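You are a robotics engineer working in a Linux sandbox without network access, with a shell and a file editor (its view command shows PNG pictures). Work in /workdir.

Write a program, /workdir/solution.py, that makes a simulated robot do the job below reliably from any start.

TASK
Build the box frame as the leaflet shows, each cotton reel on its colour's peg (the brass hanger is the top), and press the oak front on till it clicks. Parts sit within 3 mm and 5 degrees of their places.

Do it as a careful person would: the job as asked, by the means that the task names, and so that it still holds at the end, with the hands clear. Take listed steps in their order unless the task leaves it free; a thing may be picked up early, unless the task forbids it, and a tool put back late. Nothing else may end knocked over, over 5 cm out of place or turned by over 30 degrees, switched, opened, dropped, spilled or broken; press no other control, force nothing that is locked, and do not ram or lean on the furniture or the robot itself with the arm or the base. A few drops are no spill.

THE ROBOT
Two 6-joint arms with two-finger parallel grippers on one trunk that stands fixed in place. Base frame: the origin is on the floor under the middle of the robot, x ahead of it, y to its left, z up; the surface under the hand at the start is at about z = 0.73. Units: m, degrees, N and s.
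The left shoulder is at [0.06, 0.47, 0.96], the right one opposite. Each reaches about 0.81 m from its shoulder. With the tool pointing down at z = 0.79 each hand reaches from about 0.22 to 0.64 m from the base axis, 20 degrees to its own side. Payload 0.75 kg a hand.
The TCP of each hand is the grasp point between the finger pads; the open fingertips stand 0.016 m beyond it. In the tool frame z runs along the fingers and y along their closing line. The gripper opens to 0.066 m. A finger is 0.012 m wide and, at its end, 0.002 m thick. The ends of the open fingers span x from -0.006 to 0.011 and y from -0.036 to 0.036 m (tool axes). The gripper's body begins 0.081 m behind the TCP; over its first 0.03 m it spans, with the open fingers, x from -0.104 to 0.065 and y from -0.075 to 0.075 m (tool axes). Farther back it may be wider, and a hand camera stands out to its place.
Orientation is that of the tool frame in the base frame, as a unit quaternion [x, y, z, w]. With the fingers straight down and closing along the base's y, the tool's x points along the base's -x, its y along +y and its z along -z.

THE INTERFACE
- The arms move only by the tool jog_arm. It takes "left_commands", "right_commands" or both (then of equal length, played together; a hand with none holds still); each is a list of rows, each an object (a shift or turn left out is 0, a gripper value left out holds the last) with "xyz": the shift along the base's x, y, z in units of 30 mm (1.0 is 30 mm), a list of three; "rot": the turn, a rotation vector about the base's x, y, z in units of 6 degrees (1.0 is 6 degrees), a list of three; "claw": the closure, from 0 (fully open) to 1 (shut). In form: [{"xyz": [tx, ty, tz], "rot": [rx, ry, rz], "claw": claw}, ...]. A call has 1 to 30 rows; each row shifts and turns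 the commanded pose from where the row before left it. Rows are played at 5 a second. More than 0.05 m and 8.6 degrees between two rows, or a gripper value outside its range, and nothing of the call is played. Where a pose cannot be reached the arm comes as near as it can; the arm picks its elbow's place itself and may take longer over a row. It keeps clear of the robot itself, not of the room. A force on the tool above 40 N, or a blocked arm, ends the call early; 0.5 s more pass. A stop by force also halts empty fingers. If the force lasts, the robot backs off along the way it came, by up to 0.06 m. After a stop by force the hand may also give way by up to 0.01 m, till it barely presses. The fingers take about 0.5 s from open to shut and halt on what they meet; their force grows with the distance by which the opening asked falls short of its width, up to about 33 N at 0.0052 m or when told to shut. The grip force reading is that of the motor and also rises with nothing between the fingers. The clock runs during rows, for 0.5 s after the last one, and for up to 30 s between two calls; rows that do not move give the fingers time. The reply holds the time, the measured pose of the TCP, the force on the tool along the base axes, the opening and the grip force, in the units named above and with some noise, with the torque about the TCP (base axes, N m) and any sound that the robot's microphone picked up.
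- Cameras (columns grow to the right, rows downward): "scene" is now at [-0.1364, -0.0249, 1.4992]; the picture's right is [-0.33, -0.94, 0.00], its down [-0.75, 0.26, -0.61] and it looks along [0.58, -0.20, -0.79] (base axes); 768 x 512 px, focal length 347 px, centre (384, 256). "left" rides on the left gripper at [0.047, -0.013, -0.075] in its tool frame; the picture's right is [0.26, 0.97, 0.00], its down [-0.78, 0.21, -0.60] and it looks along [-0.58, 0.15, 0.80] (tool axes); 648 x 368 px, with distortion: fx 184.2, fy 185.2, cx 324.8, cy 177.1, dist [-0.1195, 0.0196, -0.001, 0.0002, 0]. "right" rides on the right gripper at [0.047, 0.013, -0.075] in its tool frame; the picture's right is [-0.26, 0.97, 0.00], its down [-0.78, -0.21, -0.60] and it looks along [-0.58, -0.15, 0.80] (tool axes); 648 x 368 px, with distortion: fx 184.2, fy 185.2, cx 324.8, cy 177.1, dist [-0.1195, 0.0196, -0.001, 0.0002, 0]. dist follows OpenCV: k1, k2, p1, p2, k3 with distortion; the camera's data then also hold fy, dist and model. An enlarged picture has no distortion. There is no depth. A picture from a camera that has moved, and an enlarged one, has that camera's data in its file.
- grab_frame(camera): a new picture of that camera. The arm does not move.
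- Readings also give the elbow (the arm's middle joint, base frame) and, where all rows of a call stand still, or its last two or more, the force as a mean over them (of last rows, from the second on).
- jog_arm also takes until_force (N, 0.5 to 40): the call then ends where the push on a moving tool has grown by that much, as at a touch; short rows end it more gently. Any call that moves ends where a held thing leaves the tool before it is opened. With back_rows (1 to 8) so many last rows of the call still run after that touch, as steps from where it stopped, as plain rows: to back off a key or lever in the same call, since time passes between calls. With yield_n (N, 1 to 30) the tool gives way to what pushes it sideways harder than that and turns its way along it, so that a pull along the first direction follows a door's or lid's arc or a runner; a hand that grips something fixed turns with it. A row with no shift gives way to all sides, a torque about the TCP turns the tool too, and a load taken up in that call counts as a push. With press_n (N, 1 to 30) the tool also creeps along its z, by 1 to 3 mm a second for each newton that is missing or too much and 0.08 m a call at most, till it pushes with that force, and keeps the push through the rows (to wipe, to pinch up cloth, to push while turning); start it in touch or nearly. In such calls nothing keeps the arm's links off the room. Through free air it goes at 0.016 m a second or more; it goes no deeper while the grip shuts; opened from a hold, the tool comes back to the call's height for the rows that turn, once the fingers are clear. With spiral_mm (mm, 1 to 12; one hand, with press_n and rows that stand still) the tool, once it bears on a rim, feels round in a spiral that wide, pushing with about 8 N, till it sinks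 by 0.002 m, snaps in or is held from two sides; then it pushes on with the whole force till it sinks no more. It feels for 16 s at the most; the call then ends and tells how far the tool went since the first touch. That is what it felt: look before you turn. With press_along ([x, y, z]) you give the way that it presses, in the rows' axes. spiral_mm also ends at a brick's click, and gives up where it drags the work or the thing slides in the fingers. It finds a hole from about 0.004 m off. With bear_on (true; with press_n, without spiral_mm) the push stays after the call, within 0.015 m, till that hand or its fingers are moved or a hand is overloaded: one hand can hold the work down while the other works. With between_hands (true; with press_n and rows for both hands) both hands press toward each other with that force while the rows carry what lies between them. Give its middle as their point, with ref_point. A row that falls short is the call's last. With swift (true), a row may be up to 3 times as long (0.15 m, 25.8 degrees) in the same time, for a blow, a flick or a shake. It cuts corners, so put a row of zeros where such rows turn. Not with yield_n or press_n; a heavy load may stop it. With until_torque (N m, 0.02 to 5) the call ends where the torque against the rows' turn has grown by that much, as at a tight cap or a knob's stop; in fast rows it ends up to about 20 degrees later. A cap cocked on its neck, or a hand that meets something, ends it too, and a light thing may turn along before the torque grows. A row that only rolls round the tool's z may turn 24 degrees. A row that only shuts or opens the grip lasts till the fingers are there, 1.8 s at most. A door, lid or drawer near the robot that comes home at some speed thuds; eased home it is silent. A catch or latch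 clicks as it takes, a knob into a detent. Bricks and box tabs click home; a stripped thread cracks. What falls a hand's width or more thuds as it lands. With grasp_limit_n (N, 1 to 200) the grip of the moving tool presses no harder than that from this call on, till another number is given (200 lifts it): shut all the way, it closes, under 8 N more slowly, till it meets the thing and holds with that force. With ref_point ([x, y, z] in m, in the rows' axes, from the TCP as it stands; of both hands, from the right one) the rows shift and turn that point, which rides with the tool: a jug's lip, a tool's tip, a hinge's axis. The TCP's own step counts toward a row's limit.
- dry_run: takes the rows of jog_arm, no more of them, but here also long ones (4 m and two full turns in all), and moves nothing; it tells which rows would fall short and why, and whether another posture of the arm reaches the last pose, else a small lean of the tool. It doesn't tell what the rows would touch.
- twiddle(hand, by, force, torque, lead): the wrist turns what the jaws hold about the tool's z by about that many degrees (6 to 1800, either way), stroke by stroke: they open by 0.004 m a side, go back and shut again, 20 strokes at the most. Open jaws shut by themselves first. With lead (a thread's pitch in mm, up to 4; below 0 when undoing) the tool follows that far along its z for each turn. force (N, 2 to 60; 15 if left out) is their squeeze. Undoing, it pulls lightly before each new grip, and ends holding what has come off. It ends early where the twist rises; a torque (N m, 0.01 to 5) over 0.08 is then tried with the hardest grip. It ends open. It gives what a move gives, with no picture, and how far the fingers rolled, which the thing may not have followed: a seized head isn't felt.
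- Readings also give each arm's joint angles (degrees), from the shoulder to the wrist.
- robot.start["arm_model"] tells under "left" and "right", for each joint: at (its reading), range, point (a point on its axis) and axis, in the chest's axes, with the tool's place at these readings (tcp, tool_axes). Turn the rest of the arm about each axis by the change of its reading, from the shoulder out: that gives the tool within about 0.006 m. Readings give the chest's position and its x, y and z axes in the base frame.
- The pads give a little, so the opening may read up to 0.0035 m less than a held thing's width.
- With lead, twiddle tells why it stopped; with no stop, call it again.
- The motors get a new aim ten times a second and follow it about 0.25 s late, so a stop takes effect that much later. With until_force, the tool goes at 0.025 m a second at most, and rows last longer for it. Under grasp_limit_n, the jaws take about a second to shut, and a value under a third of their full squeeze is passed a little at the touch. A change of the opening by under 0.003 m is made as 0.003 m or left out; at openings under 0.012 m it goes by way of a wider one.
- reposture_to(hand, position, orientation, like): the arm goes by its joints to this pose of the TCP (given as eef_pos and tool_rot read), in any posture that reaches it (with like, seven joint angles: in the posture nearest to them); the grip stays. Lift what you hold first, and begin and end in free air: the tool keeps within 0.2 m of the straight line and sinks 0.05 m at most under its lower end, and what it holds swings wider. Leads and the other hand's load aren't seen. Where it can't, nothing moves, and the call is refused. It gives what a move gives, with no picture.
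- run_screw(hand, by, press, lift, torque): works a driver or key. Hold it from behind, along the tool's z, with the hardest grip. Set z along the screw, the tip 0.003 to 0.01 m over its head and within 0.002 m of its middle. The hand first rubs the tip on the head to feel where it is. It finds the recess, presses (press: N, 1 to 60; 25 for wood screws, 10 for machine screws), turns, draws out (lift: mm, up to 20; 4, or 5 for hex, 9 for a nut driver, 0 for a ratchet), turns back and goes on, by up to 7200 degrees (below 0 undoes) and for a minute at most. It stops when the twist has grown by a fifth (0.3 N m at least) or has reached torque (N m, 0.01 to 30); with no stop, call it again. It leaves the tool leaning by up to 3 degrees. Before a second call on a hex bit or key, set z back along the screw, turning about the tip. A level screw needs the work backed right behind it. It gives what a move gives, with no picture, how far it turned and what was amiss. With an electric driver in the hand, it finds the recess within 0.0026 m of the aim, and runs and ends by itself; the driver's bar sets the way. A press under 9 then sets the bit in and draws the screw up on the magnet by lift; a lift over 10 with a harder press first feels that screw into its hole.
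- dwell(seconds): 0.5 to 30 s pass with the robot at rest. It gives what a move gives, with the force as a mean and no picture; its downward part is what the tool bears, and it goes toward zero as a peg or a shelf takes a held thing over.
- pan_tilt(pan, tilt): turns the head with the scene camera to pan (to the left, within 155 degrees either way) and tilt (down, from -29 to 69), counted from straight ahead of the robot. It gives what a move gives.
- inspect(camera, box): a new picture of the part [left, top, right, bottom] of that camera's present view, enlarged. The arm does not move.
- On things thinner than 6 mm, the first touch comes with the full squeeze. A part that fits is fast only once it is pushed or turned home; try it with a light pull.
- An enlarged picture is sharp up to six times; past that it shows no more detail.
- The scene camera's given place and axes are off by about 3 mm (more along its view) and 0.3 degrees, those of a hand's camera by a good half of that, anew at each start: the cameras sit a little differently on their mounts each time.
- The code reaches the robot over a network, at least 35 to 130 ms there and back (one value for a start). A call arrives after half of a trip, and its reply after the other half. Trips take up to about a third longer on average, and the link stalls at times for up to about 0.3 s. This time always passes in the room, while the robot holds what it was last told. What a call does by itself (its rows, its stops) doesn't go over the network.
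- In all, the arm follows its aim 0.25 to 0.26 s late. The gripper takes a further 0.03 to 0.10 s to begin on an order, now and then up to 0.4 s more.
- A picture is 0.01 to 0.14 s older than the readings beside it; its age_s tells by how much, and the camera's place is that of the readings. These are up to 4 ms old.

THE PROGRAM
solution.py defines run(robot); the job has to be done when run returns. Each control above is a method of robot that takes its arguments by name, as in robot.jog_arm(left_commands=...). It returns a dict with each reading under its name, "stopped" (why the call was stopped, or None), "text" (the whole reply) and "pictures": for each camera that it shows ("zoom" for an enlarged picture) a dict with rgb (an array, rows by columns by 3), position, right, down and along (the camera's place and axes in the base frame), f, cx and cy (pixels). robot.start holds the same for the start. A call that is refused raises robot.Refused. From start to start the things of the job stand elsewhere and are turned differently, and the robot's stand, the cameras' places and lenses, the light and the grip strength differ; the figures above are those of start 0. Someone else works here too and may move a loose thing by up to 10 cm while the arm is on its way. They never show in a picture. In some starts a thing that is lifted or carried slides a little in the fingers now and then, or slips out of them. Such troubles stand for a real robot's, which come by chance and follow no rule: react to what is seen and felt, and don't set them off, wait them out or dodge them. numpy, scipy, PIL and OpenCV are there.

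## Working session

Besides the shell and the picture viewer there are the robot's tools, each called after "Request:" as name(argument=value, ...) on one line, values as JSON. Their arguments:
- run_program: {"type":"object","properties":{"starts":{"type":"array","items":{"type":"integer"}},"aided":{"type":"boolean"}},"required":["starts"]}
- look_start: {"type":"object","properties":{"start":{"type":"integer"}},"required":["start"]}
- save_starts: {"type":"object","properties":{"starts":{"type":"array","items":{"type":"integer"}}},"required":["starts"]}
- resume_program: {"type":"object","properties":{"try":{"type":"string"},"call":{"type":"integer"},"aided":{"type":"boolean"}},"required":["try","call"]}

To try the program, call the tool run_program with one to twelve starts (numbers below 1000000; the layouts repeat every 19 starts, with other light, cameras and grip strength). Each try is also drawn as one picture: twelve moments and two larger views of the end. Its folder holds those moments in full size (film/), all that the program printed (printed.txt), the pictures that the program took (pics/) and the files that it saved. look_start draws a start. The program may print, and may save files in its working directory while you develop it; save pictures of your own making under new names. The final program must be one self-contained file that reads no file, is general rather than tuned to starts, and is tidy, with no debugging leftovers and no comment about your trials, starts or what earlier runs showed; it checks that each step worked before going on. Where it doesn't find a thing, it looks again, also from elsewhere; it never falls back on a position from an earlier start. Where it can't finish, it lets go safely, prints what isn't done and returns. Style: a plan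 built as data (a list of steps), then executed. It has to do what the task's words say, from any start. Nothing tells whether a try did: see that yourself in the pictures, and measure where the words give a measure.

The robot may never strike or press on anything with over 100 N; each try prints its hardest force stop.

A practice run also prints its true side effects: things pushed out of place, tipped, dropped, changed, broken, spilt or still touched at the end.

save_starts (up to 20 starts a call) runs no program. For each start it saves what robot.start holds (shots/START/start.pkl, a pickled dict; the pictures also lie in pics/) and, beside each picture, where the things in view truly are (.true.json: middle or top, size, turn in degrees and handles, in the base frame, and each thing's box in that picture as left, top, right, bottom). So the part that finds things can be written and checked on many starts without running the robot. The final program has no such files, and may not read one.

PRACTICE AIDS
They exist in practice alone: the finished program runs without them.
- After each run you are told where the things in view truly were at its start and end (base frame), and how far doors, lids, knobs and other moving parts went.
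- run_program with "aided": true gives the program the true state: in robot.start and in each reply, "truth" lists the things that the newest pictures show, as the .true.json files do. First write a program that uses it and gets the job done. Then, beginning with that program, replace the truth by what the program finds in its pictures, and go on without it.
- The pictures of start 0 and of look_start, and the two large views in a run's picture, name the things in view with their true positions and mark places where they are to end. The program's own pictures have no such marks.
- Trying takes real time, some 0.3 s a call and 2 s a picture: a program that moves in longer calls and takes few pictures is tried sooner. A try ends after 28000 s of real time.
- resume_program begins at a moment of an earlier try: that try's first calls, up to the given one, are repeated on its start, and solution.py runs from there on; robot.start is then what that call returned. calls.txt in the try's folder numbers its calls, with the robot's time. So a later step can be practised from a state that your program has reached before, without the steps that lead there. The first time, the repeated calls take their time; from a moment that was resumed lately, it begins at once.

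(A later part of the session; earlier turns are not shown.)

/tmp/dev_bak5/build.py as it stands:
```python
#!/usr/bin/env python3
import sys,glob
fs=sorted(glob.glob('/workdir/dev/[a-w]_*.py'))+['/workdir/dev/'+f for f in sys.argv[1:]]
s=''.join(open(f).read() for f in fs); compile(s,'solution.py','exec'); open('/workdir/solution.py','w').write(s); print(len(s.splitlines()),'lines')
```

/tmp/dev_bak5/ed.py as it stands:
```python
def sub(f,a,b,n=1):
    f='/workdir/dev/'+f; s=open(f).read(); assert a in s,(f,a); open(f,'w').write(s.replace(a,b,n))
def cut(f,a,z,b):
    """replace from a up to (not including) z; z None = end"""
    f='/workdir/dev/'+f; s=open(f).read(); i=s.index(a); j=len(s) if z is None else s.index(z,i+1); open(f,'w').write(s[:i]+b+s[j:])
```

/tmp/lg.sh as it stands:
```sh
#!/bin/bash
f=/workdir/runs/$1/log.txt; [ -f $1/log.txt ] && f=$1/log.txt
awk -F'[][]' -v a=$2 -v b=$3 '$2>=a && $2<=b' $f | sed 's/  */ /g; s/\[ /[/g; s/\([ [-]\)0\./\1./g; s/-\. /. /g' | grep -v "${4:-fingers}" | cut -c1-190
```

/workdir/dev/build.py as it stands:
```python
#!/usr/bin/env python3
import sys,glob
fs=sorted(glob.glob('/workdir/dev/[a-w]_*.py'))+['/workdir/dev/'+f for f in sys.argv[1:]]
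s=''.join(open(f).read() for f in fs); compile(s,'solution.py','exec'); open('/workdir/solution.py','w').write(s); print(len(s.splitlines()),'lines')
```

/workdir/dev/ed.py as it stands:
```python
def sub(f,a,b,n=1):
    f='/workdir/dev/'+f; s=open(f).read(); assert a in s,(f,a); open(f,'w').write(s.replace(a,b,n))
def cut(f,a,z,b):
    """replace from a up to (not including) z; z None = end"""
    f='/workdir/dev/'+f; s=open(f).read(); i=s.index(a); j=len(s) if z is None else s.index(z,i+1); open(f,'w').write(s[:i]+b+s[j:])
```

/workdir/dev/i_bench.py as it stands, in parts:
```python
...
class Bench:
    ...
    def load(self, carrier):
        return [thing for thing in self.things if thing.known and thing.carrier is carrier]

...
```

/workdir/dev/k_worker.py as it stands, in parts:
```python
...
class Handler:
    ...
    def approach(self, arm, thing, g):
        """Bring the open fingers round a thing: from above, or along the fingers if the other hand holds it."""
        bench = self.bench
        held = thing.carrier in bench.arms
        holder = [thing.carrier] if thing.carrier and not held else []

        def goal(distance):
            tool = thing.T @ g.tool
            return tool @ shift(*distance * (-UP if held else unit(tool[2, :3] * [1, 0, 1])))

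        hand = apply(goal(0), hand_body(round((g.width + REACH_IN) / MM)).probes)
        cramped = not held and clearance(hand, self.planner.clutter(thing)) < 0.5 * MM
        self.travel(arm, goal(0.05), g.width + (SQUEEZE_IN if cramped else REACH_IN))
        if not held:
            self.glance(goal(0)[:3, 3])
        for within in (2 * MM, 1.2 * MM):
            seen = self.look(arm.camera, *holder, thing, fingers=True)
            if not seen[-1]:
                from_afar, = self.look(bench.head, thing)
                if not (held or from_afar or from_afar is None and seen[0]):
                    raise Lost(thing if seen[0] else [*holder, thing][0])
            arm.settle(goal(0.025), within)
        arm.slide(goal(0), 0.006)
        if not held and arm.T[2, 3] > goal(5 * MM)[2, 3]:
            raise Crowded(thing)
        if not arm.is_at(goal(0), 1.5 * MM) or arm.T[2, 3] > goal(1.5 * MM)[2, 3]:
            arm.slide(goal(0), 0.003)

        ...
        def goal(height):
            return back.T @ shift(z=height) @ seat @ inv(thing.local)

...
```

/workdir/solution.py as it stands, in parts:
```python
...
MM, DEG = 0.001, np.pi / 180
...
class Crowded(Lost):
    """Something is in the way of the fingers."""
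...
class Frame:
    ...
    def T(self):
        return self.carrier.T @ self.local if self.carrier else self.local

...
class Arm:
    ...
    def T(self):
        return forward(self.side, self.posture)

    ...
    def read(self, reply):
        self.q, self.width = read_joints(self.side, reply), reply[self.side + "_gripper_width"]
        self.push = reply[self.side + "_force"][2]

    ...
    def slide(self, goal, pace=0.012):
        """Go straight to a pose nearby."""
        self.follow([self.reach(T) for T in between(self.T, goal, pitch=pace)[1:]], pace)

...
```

Request:
run_program(starts=[20,22,24,27,31,32,38,46], aided=true)

```text
start 20: the program ran to its end; ended at 1400 s after 819 calls; force stops 0; side effects: none; picture: runs/037_start20/film.png
truly, at the start (base frame, m): box frame back middle [0.447, -0.05, 0.749], turned -89.0 degrees; long lining strip middle [0.582, 0.135, 0.757], turned -12.0 degrees; long lining strip middle [0.59, 0.17, 0.757], turned -12.0 degrees; short lining strip middle [0.597, 0.205, 0.757], turned -12.0 degrees; short lining strip middle [0.605, 0.24, 0.757], turned -12.0 degrees; long divider middle [0.612, 0.275, 0.752], turned -12.0 degrees; long divider middle [0.62, 0.31, 0.752], turned -12.0 degrees; short divider middle [0.628, 0.346, 0.752], turned -12.0 degrees; short divider middle [0.635, 0.381, 0.752], turned -12.0 degrees; red cotton reel middle [0.394, -0.506, 0.744], turned -55.0 degrees; orange cotton reel middle [0.404, -0.385, 0.744], turned -86.0 degrees; yellow cotton reel middle [0.489, -0.228, 0.744], turned -99.0 degrees; green cotton reel middle [0.413, -0.446, 0.744], turned -94.0 degrees; blue cotton reel middle [0.37, -0.215, 0.744], turned -85.0 degrees; purple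 cotton reel middle [0.409, -0.262, 0.744], turned 156.0 degrees; pink cotton reel middle [0.358, -0.261, 0.744], turned -102.0 degrees
truly, at the end (base frame, m): box frame back middle [0.435, -0.166, 0.749], turned -89.0 degrees; long lining strip middle [0.505, -0.165, 0.761], turned -89.0 degrees; long lining strip middle [0.337, -0.168, 0.761], turned -89.0 degrees; short lining strip middle [0.418, -0.067, 0.761], turned 1.0 degrees; short lining strip middle [0.422, -0.265, 0.761], turned -179.0 degrees; long divider middle [0.448, -0.166, 0.766], turned -89.0 degrees; long divider middle [0.393, -0.167, 0.766], turned -89.0 degrees; short divider middle [0.42, -0.134, 0.766], turned 1.0 degrees; short divider middle [0.421, -0.2, 0.766], turned -179.0 degrees; red cotton reel middle [0.475, -0.1, 0.764], turned 66.0 degrees; orange cotton reel middle [0.476, -0.165, 0.764], turned 170.0 degrees; yellow cotton reel middle [0.477, -0.23, 0.764], turned 82.0 degrees; green cotton reel middle [0.42, -0.101, 0.764], turned 13.0 degrees; blue cotton reel middle [0.421, -0.167, 0.764], turned 175.0 degrees; purple cotton reel middle [0.422, -0.231, 0.764], turned 126.0 degrees; pink cotton reel middle [0.365, -0.102, 0.764], turned 63.0 degrees
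417 DROP right lining
418 TROUBLE step 15 Trouble the held thing left the tool fit fetch slide follow advance send let_fall
583 DROP right short divider
584 TROUBLE step 19 Trouble the held thing left the tool fit fetch slide follow advance send let_fall
724 DROP front
725 TROUBLE step 21 Trouble the held thing left the tool draw_on tow g tow_drop
The box frame is built, and its front has clicked home.
calls 819 real 1836 cpu 346

start 22: the program ran to its end; ended at 1667 s after 894 calls; force stops 0; side effects: none; picture: runs/037_start22/film.png
truly, at the start (base frame, m): box frame back middle [0.524, -0.053, 0.749], turned -90.0 degrees; long lining strip middle [0.497, 0.144, 0.757], turned 20.0 degrees; long lining strip middle [0.485, 0.178, 0.757], turned 20.0 degrees; short lining strip middle [0.473, 0.211, 0.757], turned 20.0 degrees; short lining strip middle [0.461, 0.245, 0.757], turned 20.0 degrees; long divider middle [0.449, 0.279, 0.752], turned 20.0 degrees; long divider middle [0.436, 0.313, 0.752], turned 20.0 degrees; short divider middle [0.424, 0.347, 0.752], turned 20.0 degrees; short divider middle [0.412, 0.381, 0.752], turned 20.0 degrees; red cotton reel middle [0.337, -0.507, 0.744], turned -113.0 degrees; orange cotton reel middle [0.408, -0.385, 0.744], turned -90.0 degrees; yellow cotton reel middle [0.331, -0.307, 0.744], turned -78.0 degrees; green cotton reel middle [0.4, -0.435, 0.744], turned -81.0 degrees; blue cotton reel middle [0.358, -0.161, 0.744], turned -144.0 degrees; purple cotton reel middle [0.401, -0.281, 0.744], turned -66.0 degrees; pink cotton reel middle [0.364, -0.368, 0.744], turned -89.0 degrees
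truly, at the end (base frame, m): box frame back middle [0.429, -0.171, 0.749], turned -90.0 degrees; long lining strip middle [0.499, -0.171, 0.761], turned -90.0 degrees; long lining strip middle [0.33, -0.172, 0.761], turned 90.0 degrees; short lining strip middle [0.413, -0.071, 0.761], turned -180.0 degrees; short lining strip middle [0.414, -0.27, 0.761], turned -180.0 degrees; long divider middle [0.441, -0.171, 0.766], turned 90.0 degrees; long divider middle [0.386, -0.171, 0.766], turned 90.0 degrees; short divider middle [0.414, -0.139, 0.766], turned -180.0 degrees; short divider middle [0.414, -0.203, 0.766], turned -180.0 degrees; red cotton reel middle [0.469, -0.106, 0.764], turned 8.0 degrees; orange cotton reel middle [0.469, -0.17, 0.764], turned 3.0 degrees; yellow cotton reel middle [0.47, -0.235, 0.764], turned 143.0 degrees; green cotton reel middle [0.414, -0.106, 0.764], turned 8.0 degrees; blue cotton reel middle [0.415, -0.171, 0.764], turned -91.0 degrees; purple cotton reel middle [0.415, -0.236, 0.764], turned 112.0 degrees; pink cotton reel middle [0.359, -0.106, 0.764], turned -179.0 degrees
325 TROUBLE step 11 Trouble the right arm was stopped: stopped in row 13 (right hand): the held thing left the tool; t pull_in shove g g tow follow advance send send
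380 DROP bottom lining
381 TROUBLE step 13 Trouble the held thing left the tool fit fetch slide follow advance send let_fall
391 TROUBLE step 13 Crowded the fingers cannot get at the bottom lining fit fetch g transfer
564 DROP upper long divider
565 TROUBLE step 16 Trouble the held thing left the tool fit fetch slide follow advance send let_fall
757 TROUBLE step 21 Trouble the right arm was stopped: stopped in row 7 (right hand): the held thing left the tool; th draw_on tow g g tow follow advance send send
781 DROP front
782 TROUBLE step 21 Trouble the held thing left the tool draw_on tow g tow_drop
The box frame is built, and its front has clicked home.
calls 894 real 2190 cpu 434

start 24: the program ran to its end; ended at 1412 s after 787 calls; force stops 0; side effects: none; picture: runs/037_start24/film.png
truly, at the start (base frame, m): box frame back middle [0.435, -0.069, 0.749], turned -87.0 degrees; long lining strip middle [0.443, 0.125, 0.757], turned 15.0 degrees; long lining strip middle [0.434, 0.16, 0.757], turned 15.0 degrees; short lining strip middle [0.424, 0.195, 0.757], turned 15.0 degrees; short lining strip middle [0.415, 0.23, 0.757], turned 15.0 degrees; long divider middle [0.406, 0.265, 0.752], turned 15.0 degrees; long divider middle [0.397, 0.299, 0.752], turned 15.0 degrees; short divider middle [0.387, 0.334, 0.752], turned 15.0 degrees; short divider middle [0.378, 0.369, 0.752], turned 15.0 degrees; red cotton reel middle [0.304, -0.527, 0.744], turned -116.0 degrees; orange cotton reel middle [0.322, -0.39, 0.744], turned -97.0 degrees; yellow cotton reel middle [0.263, -0.313, 0.744], turned -82.0 degrees; green cotton reel middle [0.239, -0.472, 0.744], turned -102.0 degrees; blue cotton reel middle [0.249, -0.228, 0.744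], turned -122.0 degrees; purple cotton reel middle [0.322, -0.272, 0.744], turned -89.0 degrees; pink cotton reel middle [0.255, -0.358, 0.744], turned 1.0 degrees
truly, at the end (base frame, m): box frame back middle [0.438, -0.169, 0.749], turned -87.0 degrees; long lining strip middle [0.508, -0.165, 0.761], turned -87.0 degrees; long lining strip middle [0.34, -0.175, 0.761], turned 93.0 degrees; short lining strip middle [0.418, -0.071, 0.761], turned 3.0 degrees; short lining strip middle [0.43, -0.269, 0.761], turned -177.0 degrees; long divider middle [0.451, -0.168, 0.766], turned 94.0 degrees; long divider middle [0.396, -0.172, 0.766], turned 94.0 degrees; short divider middle [0.422, -0.138, 0.766], turned -176.0 degrees; short divider middle [0.426, -0.202, 0.766], turned 4.0 degrees; red cotton reel middle [0.475, -0.101, 0.764], turned 37.0 degrees; orange cotton reel middle [0.479, -0.166, 0.764], turned 84.0 degrees; yellow cotton reel middle [0.482, -0.232, 0.764], turned 72.0 degrees; green cotton reel middle [0.42, -0.105, 0.764], turned 85.0 degrees; blue cotton reel middle [0.424, -0.169, 0.764], turned -45.0 degrees; purple cotton reel middle [0.428, -0.235, 0.764], turned -126.0 degrees; pink cotton reel middle [0.365, -0.108, 0.764], turned -112.0 degrees
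388 DROP right lining
389 TROUBLE step 15 Trouble the held thing left the tool fit fetch slide follow advance send let_fall
511 DROP left short divider
512 TROUBLE step 18 Trouble the held thing left the tool fit fetch slide follow advance send let_fall
723 DROP front
724 TROUBLE step 21 Trouble the held thing left the tool draw_on tow g tow_drop
The box frame is built, and its front has clicked home.
calls 787 real 1980 cpu 388

start 27: the program ran to its end; ended at 1564 s after 833 calls; force stops 0; side effects: none; picture: runs/037_start27/film.png
truly, at the start (base frame, m): box frame back middle [0.492, -0.109, 0.749], turned -173.0 degrees; long lining strip middle [0.429, 0.105, 0.757], turned 16.0 degrees; long lining strip middle [0.419, 0.139, 0.757], turned 16.0 degrees; short lining strip middle [0.409, 0.174, 0.757], turned 16.0 degrees; short lining strip middle [0.399, 0.209, 0.757], turned 16.0 degrees; long divider middle [0.389, 0.243, 0.752], turned 16.0 degrees; long divider middle [0.379, 0.278, 0.752], turned 16.0 degrees; short divider middle [0.369, 0.312, 0.752], turned 16.0 degrees; short divider middle [0.359, 0.347, 0.752], turned 16.0 degrees; red cotton reel middle [0.354, -0.549, 0.744], turned 50.0 degrees; orange cotton reel middle [0.358, -0.424, 0.744], turned 165.0 degrees; yellow cotton reel middle [0.28, -0.35, 0.744], turned -95.0 degrees; green cotton reel middle [0.288, -0.518, 0.744], turned -112.0 degrees; blue cotton reel middle [0.299, -0.231, 0.744], turned -121.0 degrees; purple cotton reel middle [0.341, -0.285, 0.744], turned -77.0 degrees; pink cotton reel middle [0.304, -0.398, 0.744], turned -80.0 degrees
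truly, at the end (base frame, m): box frame back middle [0.422, -0.177, 0.749], turned -172.0 degrees; long lining strip middle [0.43, -0.246, 0.761], turned 8.0 degrees; long lining strip middle [0.409, -0.079, 0.761], turned -172.0 degrees; short lining strip middle [0.518, -0.15, 0.761], turned 98.0 degrees; short lining strip middle [0.322, -0.176, 0.761], turned 98.0 degrees; long divider middle [0.424, -0.191, 0.766], turned 8.0 degrees; long divider middle [0.416, -0.136, 0.766], turned 8.0 degrees; short divider middle [0.452, -0.159, 0.766], turned 97.0 degrees; short divider middle [0.388, -0.168, 0.766], turned 97.0 degrees; red cotton reel middle [0.491, -0.208, 0.764], turned -46.0 degrees; orange cotton reel middle [0.427, -0.217, 0.764], turned 135.0 degrees; yellow cotton reel middle [0.363, -0.226, 0.764], turned -104.0 degrees; green cotton reel middle [0.484, -0.154, 0.764], turned 106.0 degrees; blue cotton reel middle [0.42, -0.163, 0.764], turned 103.0 degrees; purple cotton reel middle [0.356, -0.171, 0.764], turned -174.0 degrees; pink cotton reel middle [0.477, -0.1, 0.764], turned -150.0 degrees
305 DROP top lining
306 TROUBLE step 12 Trouble the held thing left the tool fit fetch slide follow advance send let_fall
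498 DROP upper long divider
499 TROUBLE step 16 Trouble the held thing left the tool fit fetch slide follow advance send let_fall
765 DROP front
766 TROUBLE step 21 Trouble the held thing left the tool draw_on tow g tow_drop
The box frame is built, and its front has clicked home.
calls 833 real 2131 cpu 414

start 31: the program ran to its end; ended at 1622 s after 886 calls; force stops 0; side effects: none; picture: runs/037_start31/film.png
truly, at the start (base frame, m): box frame back middle [0.482, -0.075, 0.749], turned -172.0 degrees; long lining strip middle [0.514, 0.12, 0.757], turned -10.0 degrees; long lining strip middle [0.52, 0.155, 0.757], turned -10.0 degrees; short lining strip middle [0.526, 0.191, 0.757], turned -10.0 degrees; short lining strip middle [0.532, 0.226, 0.757], turned -10.0 degrees; long divider middle [0.538, 0.262, 0.752], turned -10.0 degrees; long divider middle [0.545, 0.297, 0.752], turned -10.0 degrees; short divider middle [0.551, 0.333, 0.752], turned -10.0 degrees; short divider middle [0.557, 0.368, 0.752], turned -10.0 degrees; red cotton reel middle [0.334, -0.512, 0.744], turned -99.0 degrees; orange cotton reel middle [0.398, -0.39, 0.744], turned -76.0 degrees; yellow cotton reel middle [0.337, -0.296, 0.744], turned -86.0 degrees; green cotton reel middle [0.379, -0.474, 0.744], turned -93.0 degrees; blue cotton reel middle [0.363, -0.242, 0.744], turned -93.0 degrees; purple cotton reel middle [0.416, -0.249, 0.744], turned -90.0 degrees; pink cotton reel middle [0.342, -0.352, 0.744], turned -88.0 degrees
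truly, at the end (base frame, m): box frame back middle [0.421, -0.181, 0.749], turned -172.0 degrees; long lining strip middle [0.431, -0.25, 0.761], turned 8.0 degrees; long lining strip middle [0.408, -0.083, 0.761], turned 8.0 degrees; short lining strip middle [0.517, -0.153, 0.761], turned -82.0 degrees; short lining strip middle [0.321, -0.181, 0.761], turned -82.0 degrees; long divider middle [0.423, -0.195, 0.766], turned -172.0 degrees; long divider middle [0.416, -0.14, 0.766], turned 8.0 degrees; short divider middle [0.451, -0.163, 0.766], turned -82.0 degrees; short divider middle [0.387, -0.172, 0.766], turned -82.0 degrees; red cotton reel middle [0.491, -0.211, 0.764], turned -179.0 degrees; orange cotton reel middle [0.427, -0.22, 0.764], turned -59.0 degrees; yellow cotton reel middle [0.363, -0.229, 0.764], turned -74.0 degrees; green cotton reel middle [0.483, -0.157, 0.764], turned 35.0 degrees; blue cotton reel middle [0.419, -0.166, 0.764], turned 72.0 degrees; purple cotton reel middle [0.355, -0.175, 0.764], turned -15.0 degrees; pink cotton reel middle [0.476, -0.103, 0.764], turned -1.0 degrees
455 DROP right lining
456 TROUBLE step 15 Trouble the held thing left the tool fit fetch slide follow advance send let_fall
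518 TROUBLE step 16 Trouble the left arm was stopped: stopped in row 6 (left hand): the held thing left the tool; the  fit fetch slide follow advance send send
592 DROP lower long divider
593 TROUBLE step 17 Trouble the held thing left the tool fit fetch slide follow advance send let_fall
822 DROP front
823 TROUBLE step 21 Trouble the held thing left the tool draw_on tow g tow_drop
The box frame is built, and its front has clicked home.
calls 886 real 2139 cpu 432

start 32: the program ran to its end; ended at 1461 s after 818 calls; force stops 0; side effects: none; picture: runs/037_start32/film.png
truly, at the start (base frame, m): box frame back middle [0.437, -0.135, 0.749], turned -93.0 degrees; long lining strip middle [0.395, 0.043, 0.757], turned 9.0 degrees; long lining strip middle [0.389, 0.078, 0.757], turned 9.0 degrees; short lining strip middle [0.384, 0.114, 0.757], turned 9.0 degrees; short lining strip middle [0.378, 0.149, 0.757], turned 9.0 degrees; long divider middle [0.372, 0.185, 0.752], turned 9.0 degrees; long divider middle [0.367, 0.221, 0.752], turned 9.0 degrees; short divider middle [0.361, 0.256, 0.752], turned 9.0 degrees; short divider middle [0.355, 0.292, 0.752], turned 9.0 degrees; red cotton reel middle [0.248, -0.522, 0.744], turned 137.0 degrees; orange cotton reel middle [0.306, -0.43, 0.744], turned -67.0 degrees; yellow cotton reel middle [0.243, -0.334, 0.744], turned -95.0 degrees; green cotton reel middle [0.322, -0.501, 0.744], turned -113.0 degrees; blue cotton reel middle [0.255, -0.242, 0.744], turned -104.0 degrees; purple cotton reel middle [0.293, -0.303, 0.744], turned 70.0 degrees; pink cotton reel middle [0.246, -0.387, 0.744], turned -122.0 degrees
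truly, at the end (base frame, m): box frame back middle [0.43, -0.166, 0.749], turned -93.0 degrees; long lining strip middle [0.5, -0.17, 0.761], turned 87.0 degrees; long lining strip middle [0.332, -0.161, 0.761], turned -93.0 degrees; short lining strip middle [0.42, -0.066, 0.761], turned 177.0 degrees; short lining strip middle [0.41, -0.264, 0.761], turned 177.0 degrees; long divider middle [0.442, -0.167, 0.766], turned 87.0 degrees; long divider middle [0.388, -0.165, 0.766], turned 87.0 degrees; short divider middle [0.417, -0.133, 0.766], turned -3.0 degrees; short divider middle [0.414, -0.198, 0.766], turned 177.0 degrees; red cotton reel middle [0.474, -0.103, 0.764], turned -9.0 degrees; orange cotton reel middle [0.47, -0.168, 0.764], turned 4.0 degrees; yellow cotton reel middle [0.467, -0.233, 0.764], turned -96.0 degrees; green cotton reel middle [0.419, -0.1, 0.764], turned 19.0 degrees; blue cotton reel middle [0.415, -0.165, 0.764], turned -92.0 degrees; purple cotton reel middle [0.412, -0.231, 0.764], turned 86.0 degrees; pink cotton reel middle [0.365, -0.097, 0.764], turned -71.0 degrees
322 DROP bottom lining
323 TROUBLE step 13 Trouble the held thing left the tool fit fetch slide follow advance send let_fall
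332 TROUBLE step 13 Crowded the fingers cannot get at the bottom lining fit fetch g transfer
551 DROP left short divider
552 TROUBLE step 18 Trouble the held thing left the tool fit fetch slide follow advance send let_fall
753 DROP front
754 TROUBLE step 21 Trouble the held thing left the tool draw_on tow g tow_drop
The box frame is built, and its front has clicked home.
calls 818 real 1979 cpu 384

start 38: the program ran to its end; ended at 1480 s after 839 calls; force stops 0; side effects: none; picture: runs/037_start38/film.png
truly, at the start (base frame, m): box frame back middle [0.356, -0.127, 0.749], turned -94.0 degrees; long lining strip middle [0.426, 0.07, 0.757], turned -3.0 degrees; long lining strip middle [0.429, 0.106, 0.757], turned -3.0 degrees; short lining strip middle [0.431, 0.142, 0.757], turned -3.0 degrees; short lining strip middle [0.433, 0.178, 0.757], turned -3.0 degrees; long divider middle [0.435, 0.214, 0.752], turned -3.0 degrees; long divider middle [0.437, 0.25, 0.752], turned -3.0 degrees; short divider middle [0.439, 0.285, 0.752], turned -3.0 degrees; short divider middle [0.442, 0.321, 0.752], turned -3.0 degrees; red cotton reel middle [0.352, -0.586, 0.744], turned -100.0 degrees; orange cotton reel middle [0.302, -0.423, 0.744], turned -105.0 degrees; yellow cotton reel middle [0.254, -0.362, 0.744], turned -87.0 degrees; green cotton reel middle [0.307, -0.526, 0.744], turned -154.0 degrees; blue cotton reel middle [0.25, -0.314, 0.744], turned -90.0 degrees; purple cotton reel middle [0.307, -0.288, 0.744], turned -14.0 degrees; pink cotton reel middle [0.229, -0.415, 0.744], turned -89.0 degrees
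truly, at the end (base frame, m): box frame back middle [0.436, -0.162, 0.749], turned -94.0 degrees; long lining strip middle [0.505, -0.166, 0.761], turned -94.0 degrees; long lining strip middle [0.337, -0.156, 0.761], turned -94.0 degrees; short lining strip middle [0.428, -0.062, 0.761], turned 177.0 degrees; short lining strip middle [0.415, -0.26, 0.761], turned -4.0 degrees; long divider middle [0.449, -0.162, 0.766], turned 86.0 degrees; long divider middle [0.395, -0.159, 0.766], turned 86.0 degrees; short divider middle [0.424, -0.128, 0.766], turned -3.0 degrees; short divider middle [0.42, -0.193, 0.766], turned 177.0 degrees; red cotton reel middle [0.48, -0.099, 0.764], turned -145.0 degrees; orange cotton reel middle [0.476, -0.164, 0.764], turned -73.0 degrees; yellow cotton reel middle [0.471, -0.229, 0.764], turned -47.0 degrees; green cotton reel middle [0.425, -0.096, 0.764], turned -42.0 degrees; blue cotton reel middle [0.421, -0.161, 0.764], turned -61.0 degrees; purple cotton reel middle [0.417, -0.225, 0.764], turned 17.0 degrees; pink cotton reel middle [0.37, -0.093, 0.764], turned -32.0 degrees
372 DROP right lining
373 TROUBLE step 15 Trouble the held thing left the tool fit fetch slide follow advance send let_fall
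389 TROUBLE step 15 Crowded the fingers cannot get at the right lining fit fetch take seize approach
477 DROP upper long divider
478 TROUBLE step 16 Trouble the held thing left the tool fit fetch slide follow advance send let_fall
515 TROUBLE step 16 Trouble the upper long divider sits badly fit confirm
678 TROUBLE step 21 Lost the oak front is not where it was draw_on
775 DROP front
776 TROUBLE step 21 Trouble the held thing left the tool draw_on tow g tow_drop
The box frame is built, and its front has clicked home.
calls 839 real 1995 cpu 428

start 46: the program ran to its end; ended at 1808 s after 960 calls; force stops 1, the hardest at 52 N; side effects: none; picture: runs/037_start46/film.png
truly, at the start (base frame, m): box frame back middle [0.492, -0.109, 0.749], turned -173.0 degrees; long lining strip middle [0.429, 0.105, 0.757], turned 16.0 degrees; long lining strip middle [0.419, 0.139, 0.757], turned 16.0 degrees; short lining strip middle [0.409, 0.174, 0.757], turned 16.0 degrees; short lining strip middle [0.399, 0.209, 0.757], turned 16.0 degrees; long divider middle [0.389, 0.243, 0.752], turned 16.0 degrees; long divider middle [0.379, 0.278, 0.752], turned 16.0 degrees; short divider middle [0.369, 0.312, 0.752], turned 16.0 degrees; short divider middle [0.359, 0.347, 0.752], turned 16.0 degrees; red cotton reel middle [0.354, -0.549, 0.744], turned 50.0 degrees; orange cotton reel middle [0.358, -0.424, 0.744], turned 165.0 degrees; yellow cotton reel middle [0.28, -0.35, 0.744], turned -95.0 degrees; green cotton reel middle [0.288, -0.518, 0.744], turned -112.0 degrees; blue cotton reel middle [0.299, -0.231, 0.744], turned -121.0 degrees; purple cotton reel middle [0.341, -0.285, 0.744], turned -77.0 degrees; pink cotton reel middle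 [0.304, -0.398, 0.744], turned -80.0 degrees
truly, at the end (base frame, m): box frame back middle [0.42, -0.174, 0.749], turned -172.0 degrees; long lining strip middle [0.43, -0.243, 0.761], turned 8.0 degrees; long lining strip middle [0.406, -0.076, 0.761], turned 8.0 degrees; short lining strip middle [0.516, -0.146, 0.761], turned -82.0 degrees; short lining strip middle [0.32, -0.174, 0.761], turned 98.0 degrees; long divider middle [0.422, -0.187, 0.766], turned 8.0 degrees; long divider middle [0.414, -0.133, 0.766], turned 8.0 degrees; short divider middle [0.45, -0.155, 0.766], turned 98.0 degrees; short divider middle [0.386, -0.164, 0.766], turned 98.0 degrees; red cotton reel middle [0.49, -0.204, 0.764], turned -45.0 degrees; orange cotton reel middle [0.426, -0.214, 0.764], turned 137.0 degrees; yellow cotton reel middle [0.362, -0.222, 0.764], turned -87.0 degrees; green cotton reel middle [0.483, -0.15, 0.764], turned 90.0 degrees; blue cotton reel middle [0.418, -0.159, 0.764], turned 103.0 degrees; purple cotton reel middle [0.354, -0.168, 0.764], turned -59.0 degrees; pink cotton reel middle [0.476, -0.096, 0.764], turned 134.0 degrees
32 TROUBLE step 2 Lost the oak front is not where it was fit fetch take seize approach glance
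363 DROP bottom lining
364 TROUBLE step 13 Trouble the held thing left the tool fit fetch slide follow advance send let_fall
373 TROUBLE step 13 Crowded the fingers cannot get at the bottom lining fit fetch g transfer
623 DROP left short divider
624 TROUBLE step 18 Trouble the held thing left the tool fit fetch slide follow advance send let_fall
641 TROUBLE step 18 Trouble the left arm was stopped: stopped in row 6 (left hand): the force on the tool passed its l fit fetch take seize approach slide follow advance send send
650 TROUBLE step 18 Crowded the fingers cannot get at the left short divider fit fetch take seize approach
867 DROP front
868 TROUBLE step 21 Trouble the held thing left the tool draw_on tow g tow_drop
The box frame is built, and its front has clicked home.
calls 960 real 2351 cpu 496
```

```bash
cd /workdir && /tmp/lg.sh 037_start46 623 652 | grep -v "obs rack\|obs back\|grip" | sed 's/|.* \[/ [/' | cut -c1-150; python - <<'EOF'
import pickle,numpy as np
S,C=pickle.load(open('/workdir/runs/037_start46/rec.pkl','rb'))
for k in (639,640,648,649):
    c=C[k]; print(k+1,c[0],np.round(np.sum([r['xyz'] for r in c[1].get('left_commands',[])],0)*30,1),c[2].get('left_eef_pos'),c[2].get('left_force'),c[2].get('left_gripper_width'))
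EOF
```

```text
[623] DROP left short divider [369.9 322.5 779. -.7 .4 15.4]
[624] TROUBLE step 18 Trouble the held thing left the tool fit fetch slide follow advance send let_fall
[633] FALLEN left short divider True [366. 340.2 743.5 -81.5 -.1 16.1] [([.364, .34, .746], 16.0, 90)]
[633] PLAN left short divider left c1.8 tip[15. .6 . ] lean0 cam-170 | (array([330., -90., 950.]), -140) | right c0.2 tip[-45. . -2.] lean10 cam-0
[635] obs left short divider True s.67n52 [.1 -.1 . . . . ]
[636] obs left short divider True l.78n40 [-.2 -.3 -.1 .1 .1 . ]
[637] settled [-.1 -1.5 .6 . .1 .1]
[638] obs left short divider True l.65n37 [-.5 -1.5 .2 -.5 -.1 .2]
[640] settled [-.2 -.1 -.8 -.2 .1 . ]
[641] > stopped in row 6 (left hand): the force on the tool passed its limit at 52 N (the readings are from after the stop); the commanded pose is now
[641] TROUBLE step 18 Trouble the left arm was stopped: stopped in row 6 (left hand): the force on the tool passed its l fit fetch take seize approach
[644] PLAN left short divider left c2.8 tip[15. 4.6 . ] lean0 cam-170 | (array([330., -90., 950.]), -140) | right c0.2 tip[-45. . -2.] lean10 cam-0
[646] obs left short divider True s.68n49 [.1 . -.4 . .1 -.1]
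[647] obs left short divider True l.79n61 [. -.1 -.1 .1 .1 . ]
[648] settled [-1.1 -.6 .4 .1 .5 -.1]
[649] obs left short divider True l.66n44 [-.1 -.1 . -.1 . . ]
[649] settled [-.4 -.7 .7 .2 .4 -.1]
640 jog_arm [-0.  -1.5  0.2] [0.3872, 0.3406, 0.7841] [1.7, -1.2, 4.9] 0.0459
641 jog_arm [ -1.    3.1 -24. ] [0.3889, 0.3368, 0.7794] [2.7, -3.1, 5.8] 0.0459
649 inspect 0.0 None None None
650 jog_arm [ -1.2   3.9 -25.3] [0.3903, 0.3387, 0.7626] [5.2, -6.7, 13.6] 0.0454
```

```bash
cd /workdir && python - <<'EOF'
exec(open('/workdir/dev/ed.py').read())
sub('k_worker.py','''        arm.slide(goal(0), 0.006)
        if not held and arm.T[2, 3] > goal(5 * MM)[2, 3]:
            raise Crowded(thing)
''','''        for distance in [0] if held else [12 * MM, 0]:
            arm.slide(goal(distance), 0.006)
            if not held and arm.T[2, 3] > goal(distance + 5 * MM)[2, 3]:
                raise Crowded(thing)
''')
EOF
python dev/build.py && cat > /tmp/lint.py <<'EOF'
import ast,re,collections,glob
s=open('/workdir/solution.py').read(); t=ast.parse(s)
words=collections.Counter()
for n in ast.walk(t):
    if isinstance(n,ast.Name) and isinstance(n.ctx,ast.Load): words[n.id]+=1
    if isinstance(n,ast.Attribute) and isinstance(n.ctx,ast.Load): words[n.attr]+=1
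for n in ast.walk(t):
    if isinstance(n,(ast.FunctionDef,ast.ClassDef)) and not words[n.name] and not n.name.startswith('__'): print('unused def',n.name)
    if isinstance(n,ast.Attribute) and isinstance(n.ctx,ast.Store) and not words[n.attr]: print('unused attr',n.attr,n.lineno)
    if isinstance(n,ast.Name) and isinstance(n.ctx,ast.Store) and not words[n.id] and n.id!='_': print('unused name',n.id,n.lineno)
    if isinstance(n,ast.alias) and not words[(n.asname or n.name)]: print('unused import',n.name)
    if isinstance(n,ast.FunctionDef):
        loads={m.id for m in ast.walk(n) if isinstance(m,ast.Name) and isinstance(m.ctx,ast.Load)}
        for a in {m.id for m in ast.walk(n) if isinstance(m,ast.Name) and isinstance(m.ctx,ast.Store)}|{a.arg for a in n.args.args}:
            if a not in loads and a not in('_','self'): print('unused local',n.name,a)
for f in sorted(glob.glob('/workdir/dev/[a-w]_*.py')):
    for k,l in enumerate(open(f),1):
        if len(l)>121: print(f'{f[13:]}:{k}:{l.rstrip()}')
EOF
python /tmp/lint.py
```

```text
2056 lines
unused def run
unused attr colours 493
d_vision.py:84:                              & ((close * wide).sum(1) > 0.45 * strength) & (np.abs((widest * wide).sum(1)) < 1.7 * strength)
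e_finder.py:123:        turns = rng.normal(size=middles.shape) * [0.3, 0.15, 9] + rng.integers(4, size=middles.shape) * [np.pi / 2, 0, 0]
e_finder.py:131:        tries = guesses[:, None] + share * jitter * rng.normal(size=(len(guesses), 20, 6)) * np.linspace(0, 1, 20)[:, None]
g_robot.py:32:    return (lean * [0.1, 0.4 + 1.7 * reach, 0.42, 0.05, 0.18, 0.08] - np.array([0, 3.5 * reach - 0.8, 0.3, 0, 0, 0])) * DEG
g_robot.py:73:        self.belief.fade(self.slot, np.r_[np.ones(6), keep], np.diag(np.r_[np.zeros(6), JOINT_PLAY * np.sqrt(1 - keep ** 2)]))
g_robot.py:101:            path += list(np.linspace(path[-1], aim, 2 + int(max(norm(step[:3]) / 0.047, norm(step[3:]) / (8 * DEG))))[1:])
h_kinds.py:87:               Body(millimetres([([(x, y, z) for x, z in ((0, 0), (150, 260), (190, 0)) for y in (-210, 210)], "paper")]), 9),
i_bench.py:166:        rough = [(score, T, chart) for chart in charts for score, T in chart.candidates(pattern, thing.kind.rests, taken, 3)]
i_bench.py:209:        toppled = [[T @ pose((0, -side * way * MM, 0), (side * 72 * DEG, 0, 0)) for T in fallen[-6:] for way in (10, 15, 20)]
j_planner.py:46:            return all(self.room(arm, q, scene) > min(margin, *(gap - 2 * MM + 0.03 * norm(q - end) for end, gap in ends))
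j_planner.py:145:            postures = [hold.arm.posture_for(T @ hold.grasp.tool @ shift(z=z)) for z in (0, -0.05) for hold in (give, take)]
j_planner.py:158:        ways = unit(np.array([way for way in itertools.product((-6, -3, 0, 3, 6), (-3, 0, 3), range(-4, 5)) if any(way)]))
k_worker.py:10:REST = {"left": pointing_down((0.4, 0.3, 1.02), tilt=-38 * DEG), "right": pointing_down((0.4, -0.4, 1.02), tilt=38 * DEG)}
k_worker.py:201:            return min(spare / 2, clearance(apply(arm.T, hand_body(round((arm.width + spare) / MM)).probes), scene) + MM)
l_builder.py:25:        return self.axes @ pose((-self.length / 2 - way, 0, rise), (0, -slope, 0)) @ shift(self.length / 2) @ inv(self.axes)
l_builder.py:119:            strip.put(shift(0, y * MM, 6 * MM + strip.kind.body.high[2]), loose((2, 0.4, 0.2), (0.5, 0.1, 0.3)), bench.rack)
l_builder.py:159:            goals = [on_table(0.41, np.clip(y, -0.16, -0.04) + aside, yaw_of(back.T)) for aside in np.linspace(-0.06, 0.06, 7)]
```

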